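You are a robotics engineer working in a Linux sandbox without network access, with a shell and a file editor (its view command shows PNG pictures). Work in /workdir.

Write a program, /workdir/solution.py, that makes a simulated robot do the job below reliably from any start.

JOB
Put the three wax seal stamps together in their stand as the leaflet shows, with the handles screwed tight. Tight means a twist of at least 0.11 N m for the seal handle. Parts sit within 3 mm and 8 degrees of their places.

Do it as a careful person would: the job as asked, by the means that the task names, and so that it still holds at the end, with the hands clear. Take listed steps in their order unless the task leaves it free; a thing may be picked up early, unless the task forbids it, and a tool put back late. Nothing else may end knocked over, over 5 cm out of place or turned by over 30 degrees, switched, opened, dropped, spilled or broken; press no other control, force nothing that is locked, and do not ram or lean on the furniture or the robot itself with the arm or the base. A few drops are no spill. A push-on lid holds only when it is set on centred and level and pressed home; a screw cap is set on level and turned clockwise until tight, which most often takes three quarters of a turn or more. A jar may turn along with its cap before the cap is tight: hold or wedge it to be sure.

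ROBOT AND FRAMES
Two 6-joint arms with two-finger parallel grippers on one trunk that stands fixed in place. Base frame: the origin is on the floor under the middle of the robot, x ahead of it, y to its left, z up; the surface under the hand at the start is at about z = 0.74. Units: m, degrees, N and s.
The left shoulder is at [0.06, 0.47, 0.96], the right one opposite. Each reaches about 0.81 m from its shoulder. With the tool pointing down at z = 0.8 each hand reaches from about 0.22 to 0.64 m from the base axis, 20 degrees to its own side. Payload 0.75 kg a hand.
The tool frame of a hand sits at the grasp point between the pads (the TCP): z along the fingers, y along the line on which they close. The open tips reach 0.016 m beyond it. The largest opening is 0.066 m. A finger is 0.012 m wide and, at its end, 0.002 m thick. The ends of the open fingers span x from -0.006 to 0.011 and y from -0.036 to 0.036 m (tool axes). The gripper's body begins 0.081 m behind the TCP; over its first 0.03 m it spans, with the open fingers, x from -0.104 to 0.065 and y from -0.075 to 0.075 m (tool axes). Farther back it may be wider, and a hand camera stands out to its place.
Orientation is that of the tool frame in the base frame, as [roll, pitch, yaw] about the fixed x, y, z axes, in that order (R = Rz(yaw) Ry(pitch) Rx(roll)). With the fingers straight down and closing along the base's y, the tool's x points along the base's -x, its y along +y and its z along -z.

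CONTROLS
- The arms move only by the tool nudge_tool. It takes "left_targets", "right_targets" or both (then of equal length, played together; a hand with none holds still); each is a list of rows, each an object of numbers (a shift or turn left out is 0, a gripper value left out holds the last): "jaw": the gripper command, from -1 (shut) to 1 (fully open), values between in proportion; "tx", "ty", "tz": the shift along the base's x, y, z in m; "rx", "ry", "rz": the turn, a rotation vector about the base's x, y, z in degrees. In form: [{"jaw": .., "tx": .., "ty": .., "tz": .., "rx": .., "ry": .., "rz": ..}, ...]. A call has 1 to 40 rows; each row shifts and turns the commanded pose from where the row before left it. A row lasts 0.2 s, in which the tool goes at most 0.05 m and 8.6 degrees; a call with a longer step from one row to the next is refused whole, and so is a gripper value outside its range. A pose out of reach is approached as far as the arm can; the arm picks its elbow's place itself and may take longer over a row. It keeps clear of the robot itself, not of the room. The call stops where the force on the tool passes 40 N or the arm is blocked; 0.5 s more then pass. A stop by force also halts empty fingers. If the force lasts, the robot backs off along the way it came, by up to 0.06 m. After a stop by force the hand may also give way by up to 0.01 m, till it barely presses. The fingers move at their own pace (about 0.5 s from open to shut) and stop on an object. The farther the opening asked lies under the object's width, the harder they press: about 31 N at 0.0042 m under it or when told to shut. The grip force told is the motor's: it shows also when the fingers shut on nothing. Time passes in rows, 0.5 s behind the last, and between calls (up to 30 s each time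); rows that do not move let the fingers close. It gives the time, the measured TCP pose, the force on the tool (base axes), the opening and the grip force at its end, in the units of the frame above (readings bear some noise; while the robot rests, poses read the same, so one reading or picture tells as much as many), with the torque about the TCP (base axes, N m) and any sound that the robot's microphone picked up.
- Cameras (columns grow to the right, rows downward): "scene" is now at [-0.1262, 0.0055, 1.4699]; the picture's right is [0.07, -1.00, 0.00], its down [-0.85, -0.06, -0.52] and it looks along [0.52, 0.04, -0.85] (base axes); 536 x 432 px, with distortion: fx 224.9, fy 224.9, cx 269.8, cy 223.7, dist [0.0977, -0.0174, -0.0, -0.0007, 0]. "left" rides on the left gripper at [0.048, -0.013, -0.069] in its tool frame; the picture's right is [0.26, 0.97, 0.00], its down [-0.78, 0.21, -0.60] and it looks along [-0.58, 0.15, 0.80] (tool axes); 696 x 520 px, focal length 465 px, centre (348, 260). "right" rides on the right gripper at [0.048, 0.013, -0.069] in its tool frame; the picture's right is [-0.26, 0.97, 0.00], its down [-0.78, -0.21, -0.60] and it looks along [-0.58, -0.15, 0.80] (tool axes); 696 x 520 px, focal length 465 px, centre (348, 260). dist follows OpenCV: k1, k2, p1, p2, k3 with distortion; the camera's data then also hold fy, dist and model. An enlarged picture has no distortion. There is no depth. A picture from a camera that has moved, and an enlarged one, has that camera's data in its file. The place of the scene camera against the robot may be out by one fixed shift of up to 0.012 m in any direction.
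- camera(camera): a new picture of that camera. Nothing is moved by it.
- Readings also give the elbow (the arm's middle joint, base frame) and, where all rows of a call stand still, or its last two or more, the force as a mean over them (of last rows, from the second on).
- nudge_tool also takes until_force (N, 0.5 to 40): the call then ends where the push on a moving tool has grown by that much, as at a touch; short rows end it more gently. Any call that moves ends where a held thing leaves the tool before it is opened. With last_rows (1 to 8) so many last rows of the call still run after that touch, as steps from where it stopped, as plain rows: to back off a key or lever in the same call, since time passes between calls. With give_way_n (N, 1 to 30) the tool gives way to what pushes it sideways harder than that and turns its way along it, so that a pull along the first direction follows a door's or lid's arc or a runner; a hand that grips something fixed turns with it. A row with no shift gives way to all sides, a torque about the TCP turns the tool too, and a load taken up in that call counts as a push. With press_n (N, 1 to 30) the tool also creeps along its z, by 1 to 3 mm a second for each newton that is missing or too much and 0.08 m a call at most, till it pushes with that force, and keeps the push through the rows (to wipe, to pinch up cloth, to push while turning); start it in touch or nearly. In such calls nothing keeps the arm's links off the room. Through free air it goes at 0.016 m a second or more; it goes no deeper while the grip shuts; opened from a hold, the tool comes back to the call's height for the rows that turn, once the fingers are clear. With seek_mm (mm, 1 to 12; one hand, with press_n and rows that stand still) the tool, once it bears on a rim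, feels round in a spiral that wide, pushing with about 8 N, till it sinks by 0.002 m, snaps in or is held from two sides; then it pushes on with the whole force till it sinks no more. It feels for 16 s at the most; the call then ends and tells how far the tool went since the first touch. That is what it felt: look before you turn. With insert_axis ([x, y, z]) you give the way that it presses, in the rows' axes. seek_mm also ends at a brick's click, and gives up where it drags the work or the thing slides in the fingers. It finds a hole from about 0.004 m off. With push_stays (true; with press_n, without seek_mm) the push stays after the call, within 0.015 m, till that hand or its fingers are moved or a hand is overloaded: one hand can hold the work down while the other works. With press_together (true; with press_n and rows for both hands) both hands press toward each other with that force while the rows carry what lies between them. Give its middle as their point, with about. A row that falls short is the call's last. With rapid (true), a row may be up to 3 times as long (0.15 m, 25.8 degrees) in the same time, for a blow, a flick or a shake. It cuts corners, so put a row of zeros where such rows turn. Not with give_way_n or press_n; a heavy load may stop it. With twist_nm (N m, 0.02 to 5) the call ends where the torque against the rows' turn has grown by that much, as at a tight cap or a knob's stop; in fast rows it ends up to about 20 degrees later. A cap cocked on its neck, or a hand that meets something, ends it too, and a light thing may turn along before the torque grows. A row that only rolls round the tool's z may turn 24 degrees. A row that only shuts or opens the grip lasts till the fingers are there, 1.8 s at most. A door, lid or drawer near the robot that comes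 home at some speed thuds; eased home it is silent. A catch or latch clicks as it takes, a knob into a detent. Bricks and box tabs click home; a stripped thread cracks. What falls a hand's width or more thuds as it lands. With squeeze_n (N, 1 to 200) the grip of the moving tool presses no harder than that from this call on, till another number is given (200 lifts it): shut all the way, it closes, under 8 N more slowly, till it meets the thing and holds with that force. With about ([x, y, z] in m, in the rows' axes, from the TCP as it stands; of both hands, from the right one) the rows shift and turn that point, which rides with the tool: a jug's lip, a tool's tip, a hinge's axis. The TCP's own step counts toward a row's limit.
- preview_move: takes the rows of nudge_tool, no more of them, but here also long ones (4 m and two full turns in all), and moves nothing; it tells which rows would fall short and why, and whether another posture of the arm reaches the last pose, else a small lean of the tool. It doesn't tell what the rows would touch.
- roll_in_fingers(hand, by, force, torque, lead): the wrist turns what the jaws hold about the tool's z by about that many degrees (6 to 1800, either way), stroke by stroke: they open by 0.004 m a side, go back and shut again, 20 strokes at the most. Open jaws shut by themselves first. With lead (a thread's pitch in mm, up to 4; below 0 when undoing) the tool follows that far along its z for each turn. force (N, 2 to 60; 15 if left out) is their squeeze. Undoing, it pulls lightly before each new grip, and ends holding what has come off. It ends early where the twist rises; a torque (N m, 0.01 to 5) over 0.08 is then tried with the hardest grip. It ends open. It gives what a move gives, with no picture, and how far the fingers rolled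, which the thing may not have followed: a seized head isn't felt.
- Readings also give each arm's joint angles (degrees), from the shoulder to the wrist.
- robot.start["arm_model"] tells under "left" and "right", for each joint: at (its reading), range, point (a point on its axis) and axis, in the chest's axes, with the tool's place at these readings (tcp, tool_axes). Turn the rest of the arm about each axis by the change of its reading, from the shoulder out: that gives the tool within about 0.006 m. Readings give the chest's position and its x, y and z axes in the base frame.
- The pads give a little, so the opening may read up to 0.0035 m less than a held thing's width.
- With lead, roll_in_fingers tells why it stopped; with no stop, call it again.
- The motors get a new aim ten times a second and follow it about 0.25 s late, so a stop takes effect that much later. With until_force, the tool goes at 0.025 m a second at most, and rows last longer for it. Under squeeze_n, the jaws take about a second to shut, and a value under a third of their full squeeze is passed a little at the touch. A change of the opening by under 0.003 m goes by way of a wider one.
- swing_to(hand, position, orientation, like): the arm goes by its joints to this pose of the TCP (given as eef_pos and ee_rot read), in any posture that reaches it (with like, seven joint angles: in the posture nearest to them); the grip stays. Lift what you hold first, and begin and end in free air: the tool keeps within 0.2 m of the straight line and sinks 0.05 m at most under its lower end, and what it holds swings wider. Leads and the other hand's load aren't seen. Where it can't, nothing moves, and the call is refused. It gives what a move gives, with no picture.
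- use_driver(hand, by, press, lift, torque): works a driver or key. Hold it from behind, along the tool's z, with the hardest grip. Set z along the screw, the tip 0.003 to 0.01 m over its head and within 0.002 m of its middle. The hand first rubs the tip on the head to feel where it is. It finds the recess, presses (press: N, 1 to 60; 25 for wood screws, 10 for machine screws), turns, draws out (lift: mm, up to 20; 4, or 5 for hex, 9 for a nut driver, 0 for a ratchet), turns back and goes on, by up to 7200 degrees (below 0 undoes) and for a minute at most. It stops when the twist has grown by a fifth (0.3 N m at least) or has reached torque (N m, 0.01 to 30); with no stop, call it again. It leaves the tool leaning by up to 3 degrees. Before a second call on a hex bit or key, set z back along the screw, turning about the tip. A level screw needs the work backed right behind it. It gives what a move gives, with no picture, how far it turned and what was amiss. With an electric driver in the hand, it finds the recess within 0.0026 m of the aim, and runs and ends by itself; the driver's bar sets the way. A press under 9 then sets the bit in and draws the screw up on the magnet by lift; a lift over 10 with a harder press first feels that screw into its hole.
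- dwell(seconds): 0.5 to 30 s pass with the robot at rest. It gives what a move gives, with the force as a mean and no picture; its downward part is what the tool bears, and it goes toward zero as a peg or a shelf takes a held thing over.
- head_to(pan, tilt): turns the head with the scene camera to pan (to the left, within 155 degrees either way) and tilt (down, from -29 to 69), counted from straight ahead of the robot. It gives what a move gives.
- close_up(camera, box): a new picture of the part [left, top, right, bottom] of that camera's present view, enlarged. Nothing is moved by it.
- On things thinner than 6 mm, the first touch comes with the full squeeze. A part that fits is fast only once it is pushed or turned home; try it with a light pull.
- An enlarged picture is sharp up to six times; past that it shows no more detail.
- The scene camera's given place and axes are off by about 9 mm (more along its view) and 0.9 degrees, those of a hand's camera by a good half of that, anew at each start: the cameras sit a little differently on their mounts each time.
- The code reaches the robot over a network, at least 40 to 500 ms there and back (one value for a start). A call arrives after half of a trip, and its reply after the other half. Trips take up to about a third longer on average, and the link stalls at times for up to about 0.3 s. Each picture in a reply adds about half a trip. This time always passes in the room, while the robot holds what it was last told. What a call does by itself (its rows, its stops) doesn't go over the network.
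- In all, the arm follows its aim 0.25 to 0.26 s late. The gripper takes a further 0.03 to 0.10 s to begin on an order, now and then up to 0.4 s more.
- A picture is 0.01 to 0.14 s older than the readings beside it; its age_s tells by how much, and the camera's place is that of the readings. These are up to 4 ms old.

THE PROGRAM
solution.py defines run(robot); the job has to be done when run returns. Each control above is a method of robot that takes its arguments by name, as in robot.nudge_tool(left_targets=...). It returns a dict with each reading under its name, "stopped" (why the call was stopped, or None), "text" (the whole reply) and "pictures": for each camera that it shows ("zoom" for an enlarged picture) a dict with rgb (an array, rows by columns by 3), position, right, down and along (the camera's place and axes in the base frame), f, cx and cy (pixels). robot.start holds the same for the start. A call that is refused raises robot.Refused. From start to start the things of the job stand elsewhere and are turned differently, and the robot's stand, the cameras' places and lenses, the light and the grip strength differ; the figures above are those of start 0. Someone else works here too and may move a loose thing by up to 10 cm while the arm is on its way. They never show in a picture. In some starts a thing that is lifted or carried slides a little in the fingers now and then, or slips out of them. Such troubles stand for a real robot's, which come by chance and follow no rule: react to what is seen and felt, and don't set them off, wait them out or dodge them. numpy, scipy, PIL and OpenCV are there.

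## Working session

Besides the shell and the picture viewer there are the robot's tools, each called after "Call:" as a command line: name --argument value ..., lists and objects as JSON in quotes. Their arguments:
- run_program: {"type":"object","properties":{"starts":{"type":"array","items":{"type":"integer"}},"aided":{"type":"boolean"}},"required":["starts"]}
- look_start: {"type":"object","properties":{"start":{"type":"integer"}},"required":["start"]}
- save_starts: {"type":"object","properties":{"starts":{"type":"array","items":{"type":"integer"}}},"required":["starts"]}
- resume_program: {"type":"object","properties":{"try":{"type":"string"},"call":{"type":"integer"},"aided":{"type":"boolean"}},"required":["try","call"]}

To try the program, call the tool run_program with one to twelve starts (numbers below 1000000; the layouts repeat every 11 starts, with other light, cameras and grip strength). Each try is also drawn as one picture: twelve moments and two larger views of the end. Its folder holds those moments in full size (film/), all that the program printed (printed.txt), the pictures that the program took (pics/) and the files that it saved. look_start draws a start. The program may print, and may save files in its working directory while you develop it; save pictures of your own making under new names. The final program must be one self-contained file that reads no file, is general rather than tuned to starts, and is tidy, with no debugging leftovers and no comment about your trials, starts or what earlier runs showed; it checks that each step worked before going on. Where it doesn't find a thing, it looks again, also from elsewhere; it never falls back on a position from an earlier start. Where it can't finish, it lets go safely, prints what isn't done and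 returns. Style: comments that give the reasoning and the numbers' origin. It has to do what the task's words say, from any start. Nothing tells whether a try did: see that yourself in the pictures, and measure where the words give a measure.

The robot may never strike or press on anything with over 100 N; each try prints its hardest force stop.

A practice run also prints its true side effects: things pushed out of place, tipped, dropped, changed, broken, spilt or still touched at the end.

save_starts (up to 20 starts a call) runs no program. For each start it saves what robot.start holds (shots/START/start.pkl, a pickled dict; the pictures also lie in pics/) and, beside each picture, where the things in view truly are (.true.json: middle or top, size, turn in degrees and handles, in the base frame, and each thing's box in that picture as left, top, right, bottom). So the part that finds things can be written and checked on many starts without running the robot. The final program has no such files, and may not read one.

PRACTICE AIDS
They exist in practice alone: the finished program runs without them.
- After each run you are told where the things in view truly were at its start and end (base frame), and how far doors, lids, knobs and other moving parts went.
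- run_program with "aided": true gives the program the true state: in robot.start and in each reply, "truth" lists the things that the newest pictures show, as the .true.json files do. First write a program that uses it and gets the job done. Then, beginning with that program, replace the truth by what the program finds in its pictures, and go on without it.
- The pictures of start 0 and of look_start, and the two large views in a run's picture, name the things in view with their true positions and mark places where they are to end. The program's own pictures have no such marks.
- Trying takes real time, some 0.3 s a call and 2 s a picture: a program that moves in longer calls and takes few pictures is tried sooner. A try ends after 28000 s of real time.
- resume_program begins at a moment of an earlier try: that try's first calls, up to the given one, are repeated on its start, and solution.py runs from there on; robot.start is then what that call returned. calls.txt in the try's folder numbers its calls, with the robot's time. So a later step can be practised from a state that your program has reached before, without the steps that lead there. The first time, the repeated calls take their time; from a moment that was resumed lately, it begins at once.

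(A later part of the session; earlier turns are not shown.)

Call:
run_program --starts '[0]' --aided true

```text
start 0: the program ran to its end; ended at 6 s after 10 calls; force stops 0; side effects: none; picture: runs/003_start0/film.png
truly, at the start (base frame, m): square seal die middle [0.457, -0.084, 0.77], turned -126.0 degrees; seal collar middle [0.597, -0.006, 0.755], turned 13.0 degrees; hexagonal seal die middle [0.267, 0.261, 0.761], turned 69.0 degrees; seal collar middle [0.351, 0.055, 0.746], turned -98.0 degrees; oblong seal die middle [0.505, 0.195, 0.77], turned 31.0 degrees; seal collar middle [0.481, -0.233, 0.755], turned -68.0 degrees; seal handle middle [0.526, -0.244, 0.785], turned -120.0 degrees; seal handle middle [0.578, 0.224, 0.785], turned 124.0 degrees; seal handle middle [0.307, -0.098, 0.776], turned -71.0 degrees; seal stand middle [0.54, 0.02, 0.76], turned -90.0 degrees; seal project board middle [0.515, 0.02, 0.748], turned -90.0 degrees
truly, at the end (base frame, m): square seal die middle [0.457, -0.084, 0.77], turned -126.0 degrees; seal collar middle [0.597, -0.006, 0.755], turned 13.0 degrees; hexagonal seal die middle [0.267, 0.261, 0.761], turned 69.0 degrees; seal collar middle [0.351, 0.055, 0.746], turned -98.0 degrees; oblong seal die middle [0.505, 0.195, 0.77], turned 31.0 degrees; seal collar middle [0.481, -0.233, 0.755], turned -68.0 degrees; seal handle middle [0.526, -0.244, 0.785], turned -120.0 degrees; seal handle middle [0.578, 0.224, 0.785], turned 124.0 degrees; seal handle middle [0.307, -0.098, 0.776], turned -71.0 degrees
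, 'left_joint angles', 'left_elbow', 'right_eef_pos', 'right_ee_rot', 'right_wrist_force', 'right_torque', 'right_gripper_width', 'right_grip_force', 'right_joint angles', 'right_elbow', 'chest position', 'chest axes', 'head pan, tilt', 'truth', 'pictures']) dict_keys([])
taken
4.16 times; it has an f, cx and cy of its own
{'position': array([-1.0490e-01,  1.0000e-04,  1.4969e+00]), 'right': array([ 0.0015, -1.    ,  0.    ]), 'down': array([-0.6684, -0.001 , -0.7438]), 'along': array([ 0.7438,  0.0011, -0.6684]), 'f': 935.5, 'cx': 283.2, 'cy': 330.3, 'age_s': 0.045, 'rgb': (434, 536, 3)}
8.97 times; it has an f, cx and cy of its own
{'position': array([-1.0490e-01,  1.0000e-04,  1.4969e+00]), 'right': array([ 0.0015, -1.    ,  0.    ]), 'down': array([-0.6684, -0.001 , -0.7438]), 'along': array([ 0.7438,  0.0011, -0.6684]), 'f': 2017.7, 'cx': 462.2, 'cy': 543.8, 'age_s': 0.035, 'rgb': (434, 536, 3)}
8.96 times; it has an f, cx and cy of its own
{'position': array([-1.0490e-01,  1.0000e-04,  1.4969e+00]), 'right': array([ 0.0015, -1.    ,  0.    ]), 'down': array([-0.6684, -0.001 , -0.7438]), 'along': array([ 0.7438,  0.0011, -0.6684]), 'f': 2015.1, 'cx': 79.0, 'cy': 534.7, 'age_s': 0.026, 'rgb': (434, 536, 3)}
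8.97 times; it has an f, cx and cy of its own
{'position': array([-1.0490e-01,  1.0000e-04,  1.4969e+00]), 'right': array([ 0.0015, -1.    ,  0.    ]), 'down': array([-0.6684, -0.001 , -0.7438]), 'along': array([ 0.7438,  0.0011, -0.6684]), 'f': 2017.7, 'cx': 453.2, 'cy': 348.5, 'age_s': 0.023, 'rgb': (434, 536, 3)}
8.96 times; it has an f, cx and cy of its own
{'position': array([-1.0490e-01,  1.0000e-04,  1.4969e+00]), 'right': array([ 0.0015, -1.    ,  0.    ]), 'down': array([-0.6684, -0.001 , -0.7438]), 'along': array([ 0.7438,  0.0011, -0.6684]), 'f': 2015.1, 'cx': 88.0, 'cy': 339.4, 'age_s': 0.034, 'rgb': (434, 536, 3)}
7.67 times; it has an f, cx and cy of its own
{'position': array([-1.0490e-01,  1.0000e-04,  1.4969e+00]), 'right': array([ 0.0015, -1.    ,  0.    ]), 'down': array([-0.6684, -0.001 , -0.7438]), 'along': array([ 0.7438,  0.0011, -0.6684]), 'f': 1725.0, 'cx': 304.4, 'cy': 16.3, 'age_s': 0.024, 'rgb': (434, 536, 3)}
2.49 times; it has an f, cx and cy of its own
{'position': array([-1.0490e-01,  1.0000e-04,  1.4969e+00]), 'right': array([ 0.0015, -1.    ,  0.    ]), 'down': array([-0.6684, -0.001 , -0.7438]), 'along': array([ 0.7438,  0.0011, -0.6684]), 'f': 560.8, 'cx': 278.9, 'cy': 132.5, 'age_s': 0.028, 'rgb': (434, 536, 3)}
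```

```bash
cd /workdir; ls -R runs/003_start0; cat runs/003_start0/calls.txt; head -60 runs/003_start0/printed.txt | cut -c1-600
python3 - <<'E'
import glob, numpy as np
from PIL import Image
fs=sorted(glob.glob('/workdir/runs/003_start0/pics/*zoom.png'))
ims=[np.array(Image.open(f).convert('RGB')) for f in fs]
Image.fromarray(np.vstack([np.hstack([ims[1],ims[2],ims[0]]),np.hstack([ims[3],ims[4],ims[5]])])).save('/workdir/pics/m.png')
E
```

```text
runs/003_start0:
calls.txt
film
film.png
pics
printed.txt
solution.py

runs/003_start0/film:
00_0s.png
01_0s.png
02_0s.png
03_3s.png
04_3s.png
05_3s.png
06_3s.png
07_3s.png
08_3s.png
09_6s.png
10_6s.png
11_6s.png

runs/003_start0/pics:
000_left.json
000_left.png
000_right.json
000_right.png
000_scene.json
000_scene.png
003_scene.json
003_scene.png
004_zoom.json
004_zoom.png
005_zoom.json
005_zoom.png
006_zoom.json
006_zoom.png
007_zoom.json
007_zoom.png
008_zoom.json
008_zoom.png
009_zoom.json
009_zoom.png
010_zoom.json
010_zoom.png
1 1.7 s nudge_tool
2 3.1 s head_to
3 3.4 s camera
4 3.8 s close_up
5 4.2 s close_up
6 4.5 s close_up
7 5.0 s close_up
8 5.4 s close_up
9 5.8 s close_up
10 6.1 s close_up
time: 1.7
left_eef_pos: [0.329, 0.3768, 0.9953]
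left_ee_rot: [179.9, -1.1, 179.9]
left_wrist_force: [11.3, -4.7, 3.6]
left_torque: [0.14, 0.23, 0.01]
left_gripper_width: 0.066
left_grip_force: 0.0
left_joint angles: [18.9, -11.8, 0.0, 115.4, 0.2, 77.5, 18.7]
left_elbow: [0.0571, 0.4711, 1.2658]
right_eef_pos: [0.3189, -0.3285, 1.0667]
right_ee_rot: [-179.5, -1.1, -179.9]
right_wrist_force: [9.0, 6.4, 4.7]
right_torque: [-0.08, 0.01, -0.03]
right_gripper_width: 0.066
right_grip_force: 0.1
right_joint angles: [28.6, -11.3, 0.0, 101.2, 0.1, 91.3, 28.4]
right_elbow: [0.0599, -0.4703, 1.2662]
left joints allow a turn about the tool's z of: [190.0, -150.0]
right joints allow a turn about the tool's z of: [140.0, -200.0]
chest position: [0.0001, 0.0001, 0.9602]
chest axes: [[1.0, 0.0, 0.0], [0.0, 1.0, 0.0], [0.0, 0.0, 1.0]]
head pan, tilt: [3.9, 58.7]
dict_keys(['stopped', 'text', 'time', 'left_eef_pos', 'left_ee_rot', 'left_wrist_force', 'left_torque', 'left_gripper_width', 'left_grip_force', 'left_joint angles', 'left_elbow', 'right_eef_pos', 'right_ee_rot', 'right_wrist_force', 'right_torque', 'right_gripper_width', 'right_grip_force', 'right_joint angles', 'right_elbow', "left joints allow a turn about the tool's z of", "right joints allow a turn about the tool's z of", 'chest position', 'chest axes', 'head pan, tilt', 'truth', 'pictures']) dict_keys([])
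time: 3.1
left_eef_pos: [0.3281, 0.378, 0.9951]
left_ee_rot: [179.9, -1.1, 180.0]
left_wrist_force: [10.2, -3.4, 1.8]
left_torque: [0.19, 0.24, 0.01]
left_gripper_width: 0.066
left_grip_force: 0.0
left_joint angles: [18.8, -12.0, 0.0, 115.7, 0.3, 77.4, 18.6]
left_elbow: [0.0559, 0.4708, 1.2659]
right_eef_pos: [0.3196, -0.3303, 1.0664]
right_ee_rot: [-179.6, -1.2, 180.0]
right_wrist_force: [9.1, 5.7, 5.0]
right_torque: [-0.08, 0.01, -0.05]
right_gripper_width: 0.066
right_grip_force: 0.1
right_joint angles: [28.2, -11.4, 0.0, 101.4, 0.2, 91.3, 28.2]
right_elbow: [0.0589, -0.47, 1.2658]
chest position: [0.0001, 0.0001, 0.9602]
chest axes: [[1.0, 0.0, 0.0], [0.0, 1.0, 0.0], [0.0, 0.0, 1.0]]
head pan, tilt: [0.1, 42.0]
dict_keys(['stopped', 'text', 'time', 'left_eef_pos', 'left_ee_rot', 'left_wrist_force', 'left_torque', 'left_gripper_width', 'left_grip_force', 'left_joint angles', 'left_elbow', 'right_eef_pos', 'right_ee_rot', 'right_wrist_force', 'right_torque', 'right_gripper_width', 'right_grip_force', 'right_joint angles', 'right_elbow', 'chest position', 'chest axes', 'head pan, tilt', 'truth', 'pictures']) dict_keys([])
taken
4.16 times; it has an f, cx and cy of its own
{'position': array([-1.0490e-01,  1.0000e-04,  1.4969e+00]), 'right': array([ 0.0015, -1.    ,  0.    ]), 'down': array([-0.6684, -0.001 , -0.7438]), 'along': array([ 0.7438,  0.0011, -0.6684]), 'f': 935.5, 'cx': 283.2, 'cy': 330.3, 'age_s': 0.045, 'rgb': (434, 536, 3)}
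8.97 times; it has an f, cx and cy of its own
{'position': array([-1.0490e-01,  1.0000e-04,  1.4969e+00]), 'right': array([ 0.0015, -1.    ,  0.    ]), 'down': array([-0.6684, -0.001 , -0.7438]), 'along': array([ 0.7438,  0.0011, -0.6684]), 'f': 2017.7, 'cx': 462.2, 'cy': 543.8, 'age_s': 0.035, 'rgb': (434, 536, 3)}
8.96 times; it has an f, cx and cy of its own
{'position': array([-1.0490e-01,  1.0000e-04,  1.4969e+00]), 'right': array([ 0.0015, -1.    ,  0.    ]), 'down': array([-0.6684, -0.001 , -0.7438]), 'along': array([ 0.7438,  0.0011, -0.6684]), 'f': 2015.1, 'cx': 79.0, 'cy': 534.7, 'age_s': 0.026, 'rgb': (434, 536, 3)}
8.97 times; it has an f, cx and cy of its own
{'position': array([-1.0490e-01,  1.0000e-04,  1.4969e+00]), 'right': array([ 0.0015, -1.    ,  0.    ]), 'down': array([-0.6684, -0.001 , -0.7438]), 'along': array([ 0.7438,  0.0011, -0.6684]), 'f': 2017.7, 'cx': 453.2, 'cy': 348.5, 'age_s': 0.023, 'rgb': (434, 536, 3)}
8.96 times; it has an f, cx and cy of its own
{'position': array([-1.0490e-01,  1.0000e-04,  1.4969e+00]), 'right': array([ 0.0015, -1.    ,  0.    ]), 'down': array([-0.6684, -0.001 , -0.7438]), 'along': array([ 0.7438,  0.0011, -0.6684]), 'f': 2015.1, 'cx': 88.0, 'cy': 339.4, 'age_s': 0.034, 'rgb': (434, 536, 3)}
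7.67 times; it has an f, cx and cy of its own
{'position': array([-1.0490e-01,  1.0000e-04,  1.4969e+00]), 'right': array([ 0.0015, -1.    ,  0.    ]), 'down': array([-0.6684, -0.001 , -0.7438]), 'along': array([ 0.7438,  0.0011, -0.6684]), 'f': 1725.0, 'cx': 304.4, 'cy': 16.3, 'age_s': 0.024, 'rgb': (434, 536, 3)}
2.49 times; it has an f, cx and cy of its own
{'position': array([-1.0490e-01,  1.0000e-04,  1.4969e+00]), 'right': array([ 0.0015, -1.    ,  0.    ]), 'down': array([-0.6684, -0.001 , -0.7438]), 'along': array([ 0.7438,  0.0011, -0.6684]), 'f': 560.8, 'cx': 278.9, 'cy': 132.5, 'age_s': 0.028, 'rgb': (434, 536, 3)}
```

View /workdir/pics/m.png

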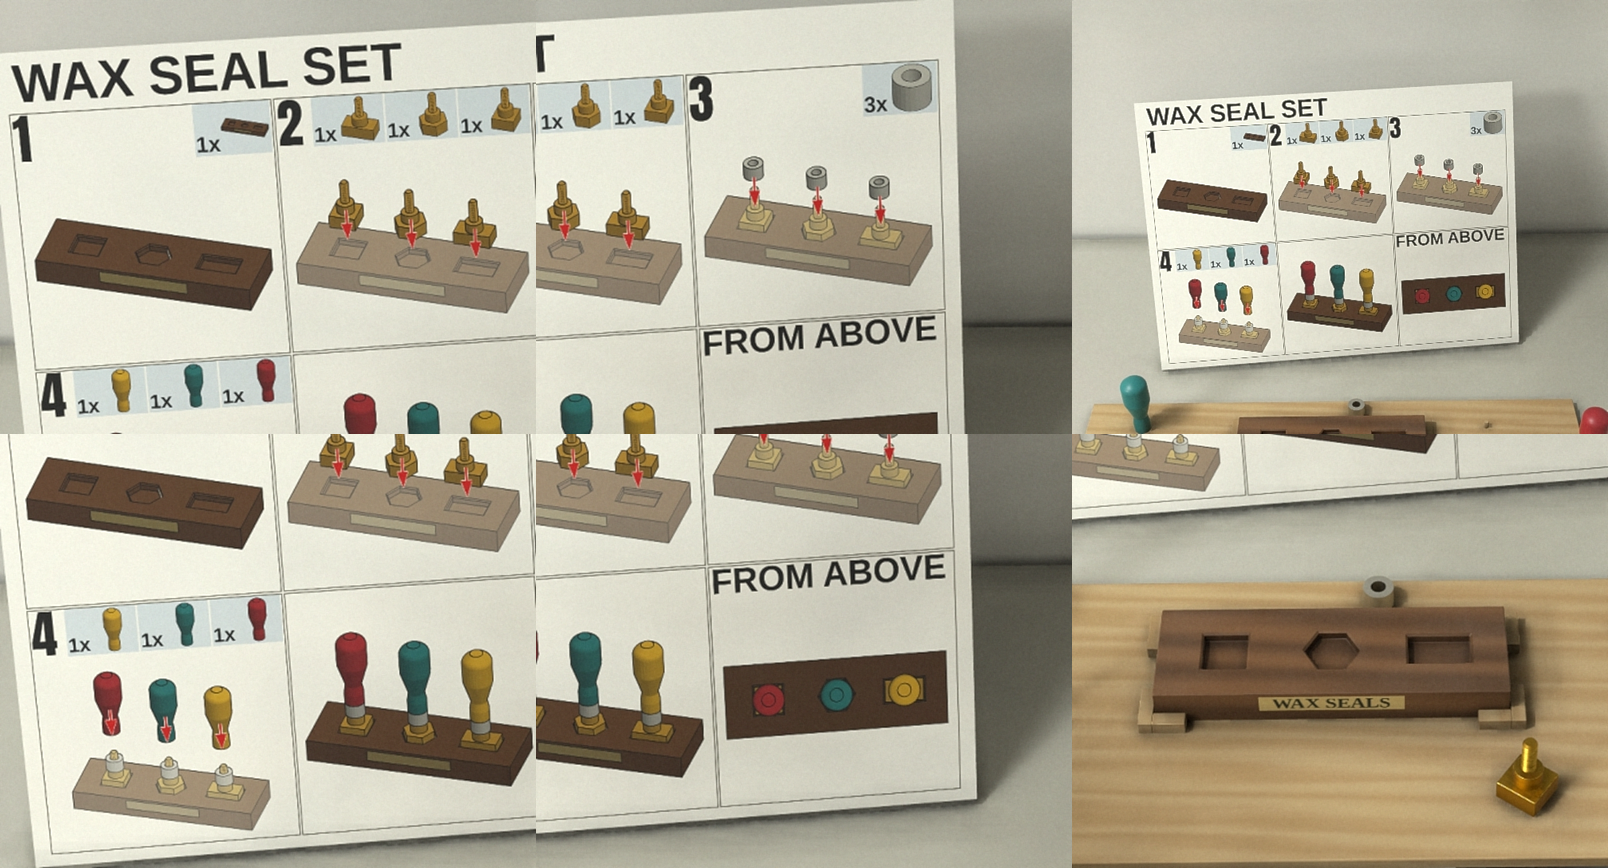

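View /workdir/runs/003_start0/film.png

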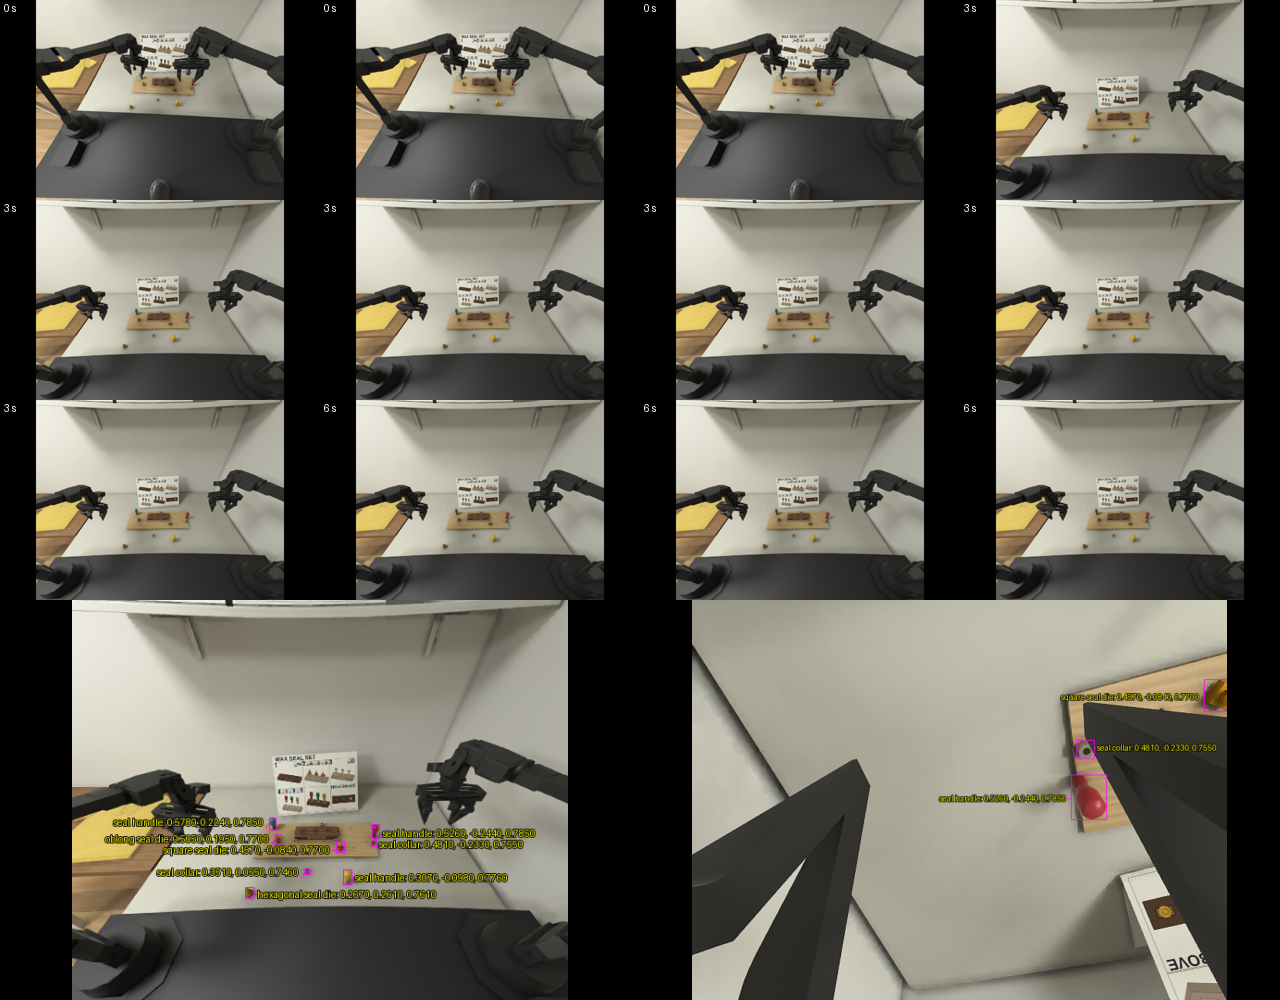

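```bash
cd /workdir
cat > solution.py <<'E'
import numpy as np, pickle
from scipy.spatial.transform import Rotation as Rot
LOG=[]
def RR(e): return Rot.from_euler('xyz',e,degrees=True).as_matrix()
DOWN=np.diag([-1.,1,-1])
def Rz(a): return Rot.from_euler('z',a,degrees=True).as_matrix()
def Ry(a): return Rot.from_euler('y',a,degrees=True).as_matrix()
def Rx(a): return Rot.from_euler('x',a,degrees=True).as_matrix()
class B:
    def __init__(s,robot): s.robot=robot; s.r=robot.start
    def call(s,name,**k):
        r=getattr(s.robot,name)(**k)
        if 'left_eef_pos' in r: s.r=r
        LOG.append((name,k,r)); return r
    def pose(s,h): return np.array(s.r[h+'_eef_pos']),RR(s.r[h+'_ee_rot'])
    def shift(s,h,d,w=(0,0,0),n=None,hold=0,**k):
        d=np.array(d,float);w=np.array(w,float)
        n=n or int(max(np.linalg.norm(d)/0.03,np.linalg.norm(w)/7))+1
        row=dict(zip(('tx','ty','tz','rx','ry','rz'),map(float,np.r_[d,w]/n)))
        return s.call('nudge_tool',**{h+'_targets':[row]*n+[{}]*hold},**k)
    def goto(s,h,p,R,it=1):
        for i in range(it):
            q,Q=s.pose(h)
            s.shift(h,p-q,Rot.from_matrix(R@Q.T).as_rotvec(degrees=True),hold=1)
            q,Q=s.pose(h)
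            print('goto',h,np.round(p,3),'err',np.round((q-p)*1000,1),np.round(Rot.from_matrix(Q@R.T).as_rotvec(degrees=True),1),s.r[h+'_wrist_force'],s.r['stopped'])
def run(robot):
    b=B(robot)
    b.shift('right',[0.03,-0.2,0])
    h='left'
    b.goto(h,np.array([0.54,0.02,0.90]),DOWN,3)
    print('accumulate test')
    for d in [[0,0,0]]*2+[[0.001,0,0]]*5+[[-0.001,0,0]]*7+[[0,0.001,0]]*4+[[0,-0.001,0]]*6+[[0,0,0.001]]*4+[[0,0,-0.001]]*6:
        b.shift(h,d); print(d,b.r[h+'_eef_pos'],b.r[h+'_ee_rot'],b.r[h+'_wrist_force'],b.r['time'])
    for p,R in [([0.52,0.02,0.86],DOWN),([0.54,0.08,0.81],DOWN),([0.54,0.02,0.81],DOWN),([0.54,-0.04,0.81],DOWN),([0.54,0.02,0.86],Rz(45)@DOWN),([0.54,0.02,0.86],Rz(90)@DOWN),([0.54,0.02,0.86],Rz(-45)@DOWN),([0.54,0.02,0.86],Rz(-90)@DOWN),([0.54,0.02,0.86],Ry(25)@DOWN),([0.50,0.02,0.84],Ry(-30)@DOWN)]:
        b.goto(h,np.array(p),R,2)
        b.call('camera',camera=h)
    b.goto(h,np.array([0.45,0.2,0.9]),DOWN)
    for X in ([0.505,0.195,0.77],[0.578,0.224,0.80],[0.351,0.055,0.746],[0.267,0.261,0.761],[0.457,-0.084,0.77]):
        q,Q=b.pose(h); b.goto(h,np.r_[q[:2],0.9],DOWN); b.goto(h,np.r_[X[:2],0.9],DOWN)
        b.goto(h,np.array(X)+[-0.02,0,0.06],DOWN,2)
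        r=b.call('camera',camera=h); p=r['pictures'][h]
        d=np.array(X)-p['position']; z=d@p['along']; u,v=p['cx']+p['f']*(d@p['right'])/z, p['cy']+p['f']*(d@p['down'])/z
        b.call('close_up',camera=h,box=[int(u-140),int(max(0,v-105)),int(u+140),int(max(0,v-105)+210)])
    pickle.dump(LOG,open('log.pkl','wb'))
E
```

```text
(no output)
```

Call:
run_program --starts '[0]' --aided true

```text
start 0: the program crashed; ended at 105 s after 99 calls; force stops 4, the hardest at 40 N; side effects: none; picture: runs/004_start0/film.png
truly, at the start (base frame, m): square seal die middle [0.457, -0.084, 0.77], turned -126.0 degrees; seal collar middle [0.597, -0.006, 0.755], turned 13.0 degrees; hexagonal seal die middle [0.267, 0.261, 0.761], turned 69.0 degrees; seal collar middle [0.351, 0.055, 0.746], turned -98.0 degrees; oblong seal die middle [0.505, 0.195, 0.77], turned 31.0 degrees; seal collar middle [0.481, -0.233, 0.755], turned -68.0 degrees; seal handle middle [0.526, -0.244, 0.785], turned -120.0 degrees; seal handle middle [0.578, 0.224, 0.785], turned 124.0 degrees; seal handle middle [0.307, -0.098, 0.776], turned -71.0 degrees; seal stand middle [0.54, 0.02, 0.76], turned -90.0 degrees; seal project board middle [0.515, 0.02, 0.748], turned -90.0 degrees
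truly, at the end (base frame, m): square seal die middle [0.457, -0.084, 0.77], turned -126.0 degrees; seal collar middle [0.597, -0.006, 0.755], turned 13.0 degrees; hexagonal seal die middle [0.267, 0.261, 0.761], turned 69.0 degrees; seal collar middle [0.275, 0.067, 0.746], turned -97.0 degrees; oblong seal die middle [0.505, 0.195, 0.77], turned 31.0 degrees; seal collar middle [0.481, -0.233, 0.755], turned -68.0 degrees; seal handle middle [0.526, -0.244, 0.785], turned -120.0 degrees; seal handle middle [0.578, 0.224, 0.785], turned 124.0 degrees; seal handle middle [0.307, -0.098, 0.776], turned -71.0 degrees; seal project board middle [0.515, 0.02, 0.748], turned -90.0 degrees; seal stand middle [0.54, 0.02, 0.76], turned -90.0 degrees; wax seal leaflet middle [0.788, 0.019, 0.873], turned -84.0 degrees
0.195 0.83 ] err [-0.2  0.3 -0.5] [ 0.1 -0.2 -0.3] [4.7, -2.2, 5.4] None
goto left [0.485 0.195 0.9  ] err [ -5.6   1.4 -27.1] [2.  2.7 0.2] [-0.4, 2.1, -6.7] None
goto left [0.578 0.224 0.9  ] err [ 2.7 -4.1 16.8] [-1.5 -1.5  0.3] [-25.6, 13.0, -4.5] None
goto left [0.558 0.224 0.86 ] err [ -1.    2.  -18.6] [ 0.7  1.5 -0.3] [25.6, -12.6, -2.4] None
goto left [0.558 0.224 0.86 ] err [1.  0.8 0.7] [-0.1  0.  -0. ] [23.8, -11.7, -1.1] None
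goto left [0.559 0.225 0.9  ] err [-1.1  0.8 -3.7] [ 0.2  0.6 -0. ] [-0.9, 1.1, -7.9] None
goto left [0.351 0.055 0.9  ] err [ 4.1 -0.6  7.8] [ 0.9 -1.5  0. ] [8.8, -11.4, -2.8] None
goto left [0.331 0.055 0.806] err [ 1.2 -1.  23.6] [-1.8 -1.7 -0. ] [2.1, -2.6, 4.6] None
goto left [0.331 0.055 0.806] err [-3.6  3.1 -3.7] [0.4 0.3 0.3] [-7.6, 13.3, 3.2] None
goto left [0.327 0.058 0.9  ] err [ -1.2   1.3 -21. ] [1.7 1.2 0.1] [-1.0, 1.2, -7.2] None
goto left [0.267 0.261 0.9  ] err [ 3.3 -5.7 16.5] [-1.  -0.4  0.1] [9.1, -10.1, -0.5] None
goto left [0.247 0.261 0.821] err [ 1.5 -0.2 10.7] [-1.7 -1.5 -0.2] [1.6, -0.5, 6.7] None
goto left [0.247 0.261 0.821] err [-3.4  3.1 -2.7] [ 0.3  0.5 -0.1] [-7.4, 8.7, 1.1] None
goto left [0.244 0.264 0.9  ] err [-1.1  0.8 -8. ] [ 1.5  1.4 -0.1] [1.6, 0.6, -10.7] None
goto left [ 0.457 -0.084  0.9  ] err [-45.9  75.9   2.4] [-1.1 -1.   0.1] [-8.8, 13.1, -0.3] None
goto left [ 0.437 -0.084  0.83 ] err [-26.5  75.   82.5] [-1.6 -1.4  0.1] [-11.3, 16.8, 3.0] None
goto left [ 0.437 -0.084  0.83 ] err [-34.3  85.1  62.7] [2.2 1.3 0.1] [0.3, 0.2, -1.9] stopped in row 1 (left hand): the force on the tool passed its limit at 40 N (the readings are from after the stop); the commanded pose is now the measured one
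Traceback (most recent call last):
  File "solution.py", line 44, in run
    b.call('close_up',camera=h,box=[int(u-140),int(max(0,v-105)),int(u+140),int(max(0,v-105)+210)])
    ~~~~~~^^^^^^^^^^^^^^^^^^^^^^^^^^^^^^^^^^^^^^^^^^^^^^^^^^^^^^^^^^^^^^^^^^^^^^^^^^^^^^^^^^^^^^^^^
  File "solution.py", line 12, in call
    r=getattr(s.robot,name)(**k)
Refused: -30 is not a number from 0 to 696
```

```bash
cd /workdir; head -85 runs/004_start0/printed.txt | cut -c1-220; ls runs/004_start0/pics | grep png | tr '\n' ' '
```

```text
goto left [0.54 0.02 0.9 ] err [-53.4  53.9  32.7] [-0.5 -0.5 -0.2] [-13.7, 11.3, -1.1] None
goto left [0.54 0.02 0.9 ] err [-54.5  54.7  26.6] [ 0.1  0.2 -0.2] [-11.7, 10.8, -2.0] None
goto left [0.54 0.02 0.9 ] err [-70.4  68.4  -9.7] [ 5.8  6.5 -0.3] [-2.2, 1.4, -1.8] stopped in row 1 (left hand): the force on the tool passed its limit at 40 N (the readings are from after the stop); the commanded pos
accumulate test
[0, 0, 0] [0.4694, 0.0885, 0.8816] [174.4, -6.3, -180.0] [23.2, -22.4, -0.4] 8.2
[0, 0, 0] [0.4686, 0.0892, 0.8797] [174.2, -6.6, -179.9] [23.2, -21.5, 0.6] 9.2
[0.001, 0, 0] [0.4697, 0.0882, 0.8891] [174.9, -5.8, -180.0] [-11.6, 9.4, -4.4] 10.2
[0.001, 0, 0] [0.4715, 0.0873, 0.901] [175.6, -5.1, 179.9] [-18.5, 16.6, -3.8] 11.1
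[0.001, 0, 0] [0.4713, 0.088, 0.8991] [175.2, -5.5, -180.0] [-18.2, 16.3, -2.6] 12.1
[0.001, 0, 0] [0.4729, 0.0869, 0.9013] [175.6, -5.0, 179.9] [-19.7, 17.0, -2.5] 13.1
[0.001, 0, 0] [0.4735, 0.087, 0.9004] [175.5, -5.2, 179.9] [-16.9, 15.9, -2.5] 14.1
[-0.001, 0, 0] [0.4734, 0.0871, 0.8893] [175.0, -5.7, -180.0] [13.2, -12.6, 0.8] 15.1
[-0.001, 0, 0] [0.4714, 0.0889, 0.878] [174.1, -6.6, -179.9] [21.0, -19.1, -0.8] 16.1
[-0.001, 0, 0] [0.4708, 0.0896, 0.8788] [174.2, -6.6, -179.9] [3.7, -3.4, -5.0] 17.0
[-0.001, 0, 0] [0.4702, 0.0896, 0.8782] [174.1, -6.7, -179.9] [23.8, -21.0, -0.2] 18.0
[-0.001, 0, 0] [0.4693, 0.09, 0.8787] [174.1, -6.7, 180.0] [23.6, -21.4, -0.8] 19.0
[-0.001, 0, 0] [0.4685, 0.0902, 0.8789] [174.1, -6.7, 180.0] [25.6, -22.1, -0.1] 20.0
[-0.001, 0, 0] [0.4678, 0.0903, 0.8798] [174.1, -6.7, 180.0] [24.8, -22.1, -0.4] 20.9
[0, 0.001, 0] [0.4672, 0.0905, 0.8793] [174.1, -6.7, 180.0] [24.5, -23.2, 0.1] 21.9
[0, 0.001, 0] [0.4665, 0.0911, 0.8791] [174.1, -6.7, 180.0] [25.7, -23.3, 0.5] 22.9
[0, 0.001, 0] [0.466, 0.0918, 0.8791] [174.1, -6.7, 180.0] [26.0, -22.0, 0.8] 23.9
[0, 0.001, 0] [0.4664, 0.093, 0.8798] [174.1, -6.6, -179.9] [24.6, -24.1, 0.1] 24.8
[0, -0.001, 0] [0.4661, 0.0932, 0.8809] [174.2, -6.5, -179.9] [-4.5, 5.7, -6.9] 25.8
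[0, -0.001, 0] [0.4663, 0.093, 0.8823] [174.3, -6.4, -179.9] [-7.6, 7.4, -6.4] 26.8
[0, -0.001, 0] [0.4671, 0.0924, 0.8848] [174.5, -6.3, 180.0] [-8.1, 7.7, -5.7] 27.8
[0, -0.001, 0] [0.4684, 0.0905, 0.8937] [175.1, -5.6, 179.9] [-15.6, 14.6, -4.6] 28.8
[0, -0.001, 0] [0.4687, 0.0885, 0.9017] [175.6, -5.0, 179.8] [-21.0, 20.6, -3.3] 29.7
[0, -0.001, 0] [0.4682, 0.0877, 0.9024] [175.6, -5.0, 179.8] [-17.2, 17.0, -2.5] 30.7
[0, 0, 0.001] [0.4688, 0.087, 0.9037] [175.7, -4.9, 179.8] [-21.0, 20.4, -4.5] 31.7
[0, 0, 0.001] [0.4689, 0.0868, 0.9042] [175.7, -4.9, 179.8] [-20.8, 19.1, -4.6] 32.6
[0, 0, 0.001] [0.4688, 0.0866, 0.9038] [175.6, -5.0, 179.8] [7.7, -6.2, 4.2] 33.6
[0, 0, 0.001] [0.4683, 0.0869, 0.906] [175.6, -4.9, 179.8] [-19.9, 19.4, -4.1] 34.6
[0, 0, -0.001] [0.4685, 0.0866, 0.9059] [175.6, -5.0, 179.8] [-5.9, 5.7, 1.6] 35.6
[0, 0, -0.001] [0.4687, 0.0865, 0.9055] [175.7, -4.9, 179.8] [0.4, -0.6, 3.7] 36.5
[0, 0, -0.001] [0.4687, 0.0864, 0.9051] [175.7, -4.9, 179.8] [-3.8, 4.3, 3.3] 37.5
[0, 0, -0.001] [0.4687, 0.0863, 0.9048] [175.7, -4.9, 179.8] [-5.6, 6.1, 0.8] 38.5
[0, 0, -0.001] [0.4693, 0.0856, 0.9025] [175.8, -4.8, 179.8] [6.5, -5.1, 5.4] 39.6
[0, 0, -0.001] [0.4692, 0.0856, 0.9021] [175.7, -4.8, 179.8] [-1.7, 1.6, 4.1] 40.5
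goto left [0.52 0.02 0.86] err [-46.1  59.9  36.4] [ 4.   4.6 -0.5] [-17.1, 16.4, -0.1] None
goto left [0.52 0.02 0.86] err [-45.2  58.9  34.5] [ 3.9  4.4 -0.5] [-2.3, 3.4, 2.6] None
goto left [0.54 0.08 0.81] err [-57.4  -2.5  65.9] [ 3.4  3.9 -0. ] [-0.5, 0.3, 1.4] None
goto left [0.54 0.08 0.81] err [-47.4   0.   39. ] [3.2 3.7 0.1] [-1.2, -0.3, -3.8] None
goto left [0.54 0.02 0.81] err [-47.8  60.6  29.8] [3.6 4.1 0.1] [0.4, -0.1, -6.2] None
goto left [0.54 0.02 0.81] err [-47.4  60.4  26.8] [3.6 4.1 0.1] [-0.2, -0.4, -6.8] None
goto left [ 0.54 -0.04  0.81] err [-47.  120.2  26.4] [3.5 4.  0.1] [1.1, -0.7, -7.0] None
goto left [ 0.54 -0.04  0.81] err [-46.7 119.7  26.5] [3.4 3.9 0.1] [0.2, -0.3, -5.6] None
goto left [0.54 0.02 0.86] err [-46.3  59.2 -23.9] [  1.6   4.9 -44.1] [0.1, 0.5, -6.9] None
goto left [0.54 0.02 0.86] err [-46.2  59.3 -23.6] [  1.7   4.9 -43.2] [0.3, -1.1, -5.6] None
goto left [0.54 0.02 0.86] err [-45.2  58.3 -16.8] [ -0.1   4.7 -84.9] [-0.5, 0.4, -2.8] None
goto left [0.54 0.02 0.86] err [-44.6  57.2  -9.2] [  0.    3.9 -81.7] [0.6, 0.9, 0.1] None
goto left [0.54 0.02 0.86] err [-43.8  56.2  -8.9] [ 3.1  1.3 52.5] [0.8, 0.2, -0.9] None
goto left [0.54 0.02 0.86] err [-43.2  55.5  -3.6] [ 2.6  1.1 51.9] [-3.1, 2.7, 2.0] None
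goto left [0.54 0.02 0.86] err [-42.6  53.5   3.2] [ 2.1  0.1 93.1] [-5.1, 4.7, 3.4] None
goto left [0.54 0.02 0.86] err [-39.9  50.8  22.2] [-0.4  0.1 90.1] [-11.9, 11.8, 7.8] None
goto left [0.54 0.02 0.86] err [-39.6  50.5  51.8] [ -1.8 -26.9   0.5] [-0.5, 0.1, 1.9] stopped in row 2 (left hand): the force on the tool passed its limit at 40 N (the readings are from after the stop); the commanded p
goto left [0.54 0.02 0.86] err [-55.9  65.2  12.7] [  3.7 -20.7  -0.8] [19.2, -17.9, -1.3] stopped in row 1 (left hand): the force on the tool passed its limit at 40 N (the readings are from after the stop); the commande
goto left [0.5  0.02 0.84] err [1.2 1.5 0.9] [ 0.4 -0.2 -0.8] [16.9, -22.2, -4.5] None
goto left [0.5  0.02 0.84] err [-0.6  0.6 -0.3] [ 0.2 -0.4 -0.3] [15.7, -20.2, -4.7] None
goto left [0.45 0.2  0.9 ] err [ 2.2 -4.5 10.5] [-0.7 -0.2  1.3] [15.7, -11.3, -2.7] None
goto left [0.452 0.196 0.9  ] err [-0.1  0.   9.5] [-0.7 -0.2  0.3] [9.4, -6.9, 2.4] None
goto left [0.505 0.195 0.9  ] err [-3.1  0.3  5.4] [-0.4 -0.6 -0.1] [-16.7, 10.5, -1.4] None
goto left [0.485 0.195 0.83 ] err [4.4 1.5 5.2] [-0.2 -0.6 -0.2] [2.7, -1.7, 4.3] None
goto left [0.485 0.195 0.83 ] err [-0.2  0.3 -0.5] [ 0.1 -0.2 -0.3] [4.7, -2.2, 5.4] None
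goto left [0.485 0.195 0.9  ] err [ -5.6   1.4 -27.1] [2.  2.7 0.2] [-0.4, 2.1, -6.7] None
goto left [0.578 0.224 0.9  ] err [ 2.7 -4.1 16.8] [-1.5 -1.5  0.3] [-25.6, 13.0, -4.5] None
goto left [0.558 0.224 0.86 ] err [ -1.    2.  -18.6] [ 0.7  1.5 -0.3] [25.6, -12.6, -2.4] None
goto left [0.558 0.224 0.86 ] err [1.  0.8 0.7] [-0.1  0.  -0. ] [23.8, -11.7, -1.1] None
goto left [0.559 0.225 0.9  ] err [-1.1  0.8 -3.7] [ 0.2  0.6 -0. ] [-0.9, 1.1, -7.9] None
goto left [0.351 0.055 0.9  ] err [ 4.1 -0.6  7.8] [ 0.9 -1.5  0. ] [8.8, -11.4, -2.8] None
goto left [0.331 0.055 0.806] err [ 1.2 -1.  23.6] [-1.8 -1.7 -0. ] [2.1, -2.6, 4.6] None
goto left [0.331 0.055 0.806] err [-3.6  3.1 -3.7] [0.4 0.3 0.3] [-7.6, 13.3, 3.2] None
goto left [0.327 0.058 0.9  ] err [ -1.2   1.3 -21. ] [1.7 1.2 0.1] [-1.0, 1.2, -7.2] None
goto left [0.267 0.261 0.9  ] err [ 3.3 -5.7 16.5] [-1.  -0.4  0.1] [9.1, -10.1, -0.5] None
goto left [0.247 0.261 0.821] err [ 1.5 -0.2 10.7] [-1.7 -1.5 -0.2] [1.6, -0.5, 6.7] None
goto left [0.247 0.261 0.821] err [-3.4  3.1 -2.7] [ 0.3  0.5 -0.1] [-7.4, 8.7, 1.1] None
goto left [0.244 0.264 0.9  ] err [-1.1  0.8 -8. ] [ 1.5  1.4 -0.1] [1.6, 0.6, -10.7] None
goto left [ 0.457 -0.084  0.9  ] err [-45.9  75.9   2.4] [-1.1 -1.   0.1] [-8.8, 13.1, -0.3] None
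goto left [ 0.437 -0.084  0.83 ] err [-26.5  75.   82.5] [-1.6 -1.4  0.1] [-11.3, 16.8, 3.0] None
goto left [ 0.437 -0.084  0.83 ] err [-34.3  85.1  62.7] [2.2 1.3 0.1] [0.3, 0.2, -1.9] stopped in row 1 (left hand): the force on the tool passed its limit at 40 N (the readings are from after the stop); the commanded p
Traceback (most recent call last):
  File "solution.py", line 44, in run
000_left.png 000_right.png 000_scene.png 048_left.png 051_left.png 055_left.png 058_left.png 062_left.png 065_left.png 068_left.png 072_left.png 075_left.png 079_left.png 086_left.png 087_zoom.png 093_left.png 094_zoom.png 101_left.png 102_zoom.png 108_left.png 109_zoom.png 116_left.png 
```

View /workdir/runs/004_start0/film.png

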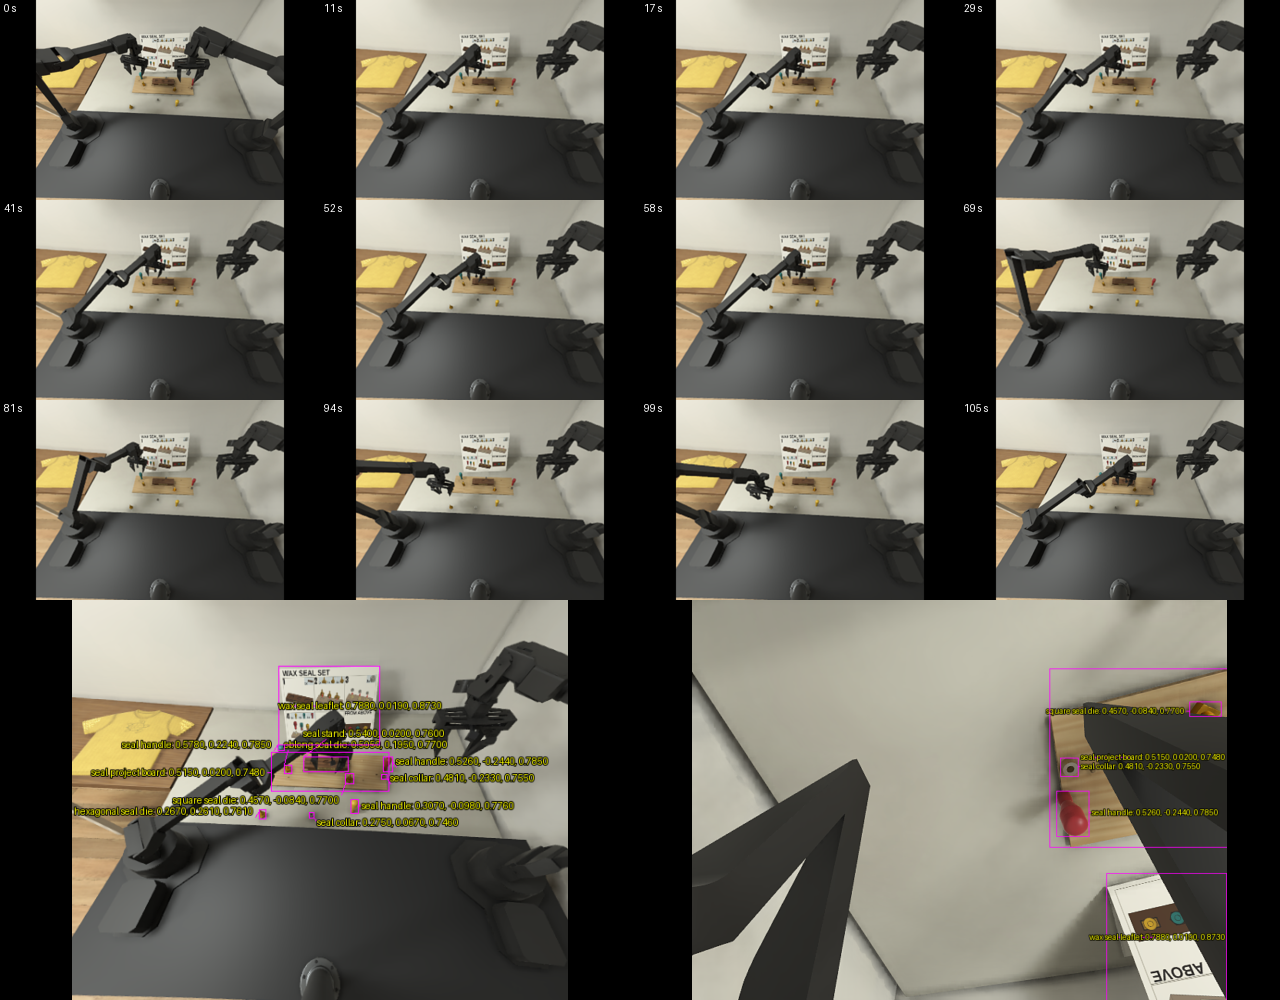

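```bash
cd /workdir
mkdir -p tools; cat > tools/mont.py <<'E'
import sys, numpy as np
from PIL import Image, ImageDraw
def mont(fs,cols=3,scale=1.0,out='/workdir/pics/m.png',labels=None):
    ims=[Image.open(f).convert('RGB') if isinstance(f,str) else Image.fromarray(f) for f in fs]
    w=int(max(i.width for i in ims)*scale);h=int(max(i.height for i in ims)*scale)
    rows=(len(ims)+cols-1)//cols
    M=Image.new('RGB',(w*cols,h*rows))
    for k,i in enumerate(ims):
        j=i.resize((int(i.width*scale),int(i.height*scale)),Image.LANCZOS) if scale!=1 else i.copy()
        t=labels[k] if labels else (fs[k].split('/')[-1] if isinstance(fs[k],str) else str(k))
        d=ImageDraw.Draw(j); d.rectangle([0,0,6*len(t)+4,12],fill=(0,0,0)); d.text((2,0),t,fill=(255,255,0))
        M.paste(j,(k%cols*w,k//cols*h))
    M.save(out)
if __name__=='__main__':
    mont(sys.argv[3:],int(sys.argv[1]),float(sys.argv[2]))
E
cd runs/004_start0/pics; python3 /workdir/tools/mont.py 3 0.85 079_left.png 086_left.png 087_zoom.png 094_zoom.png 108_left.png 109_zoom.png
```

```text
(no output)
```

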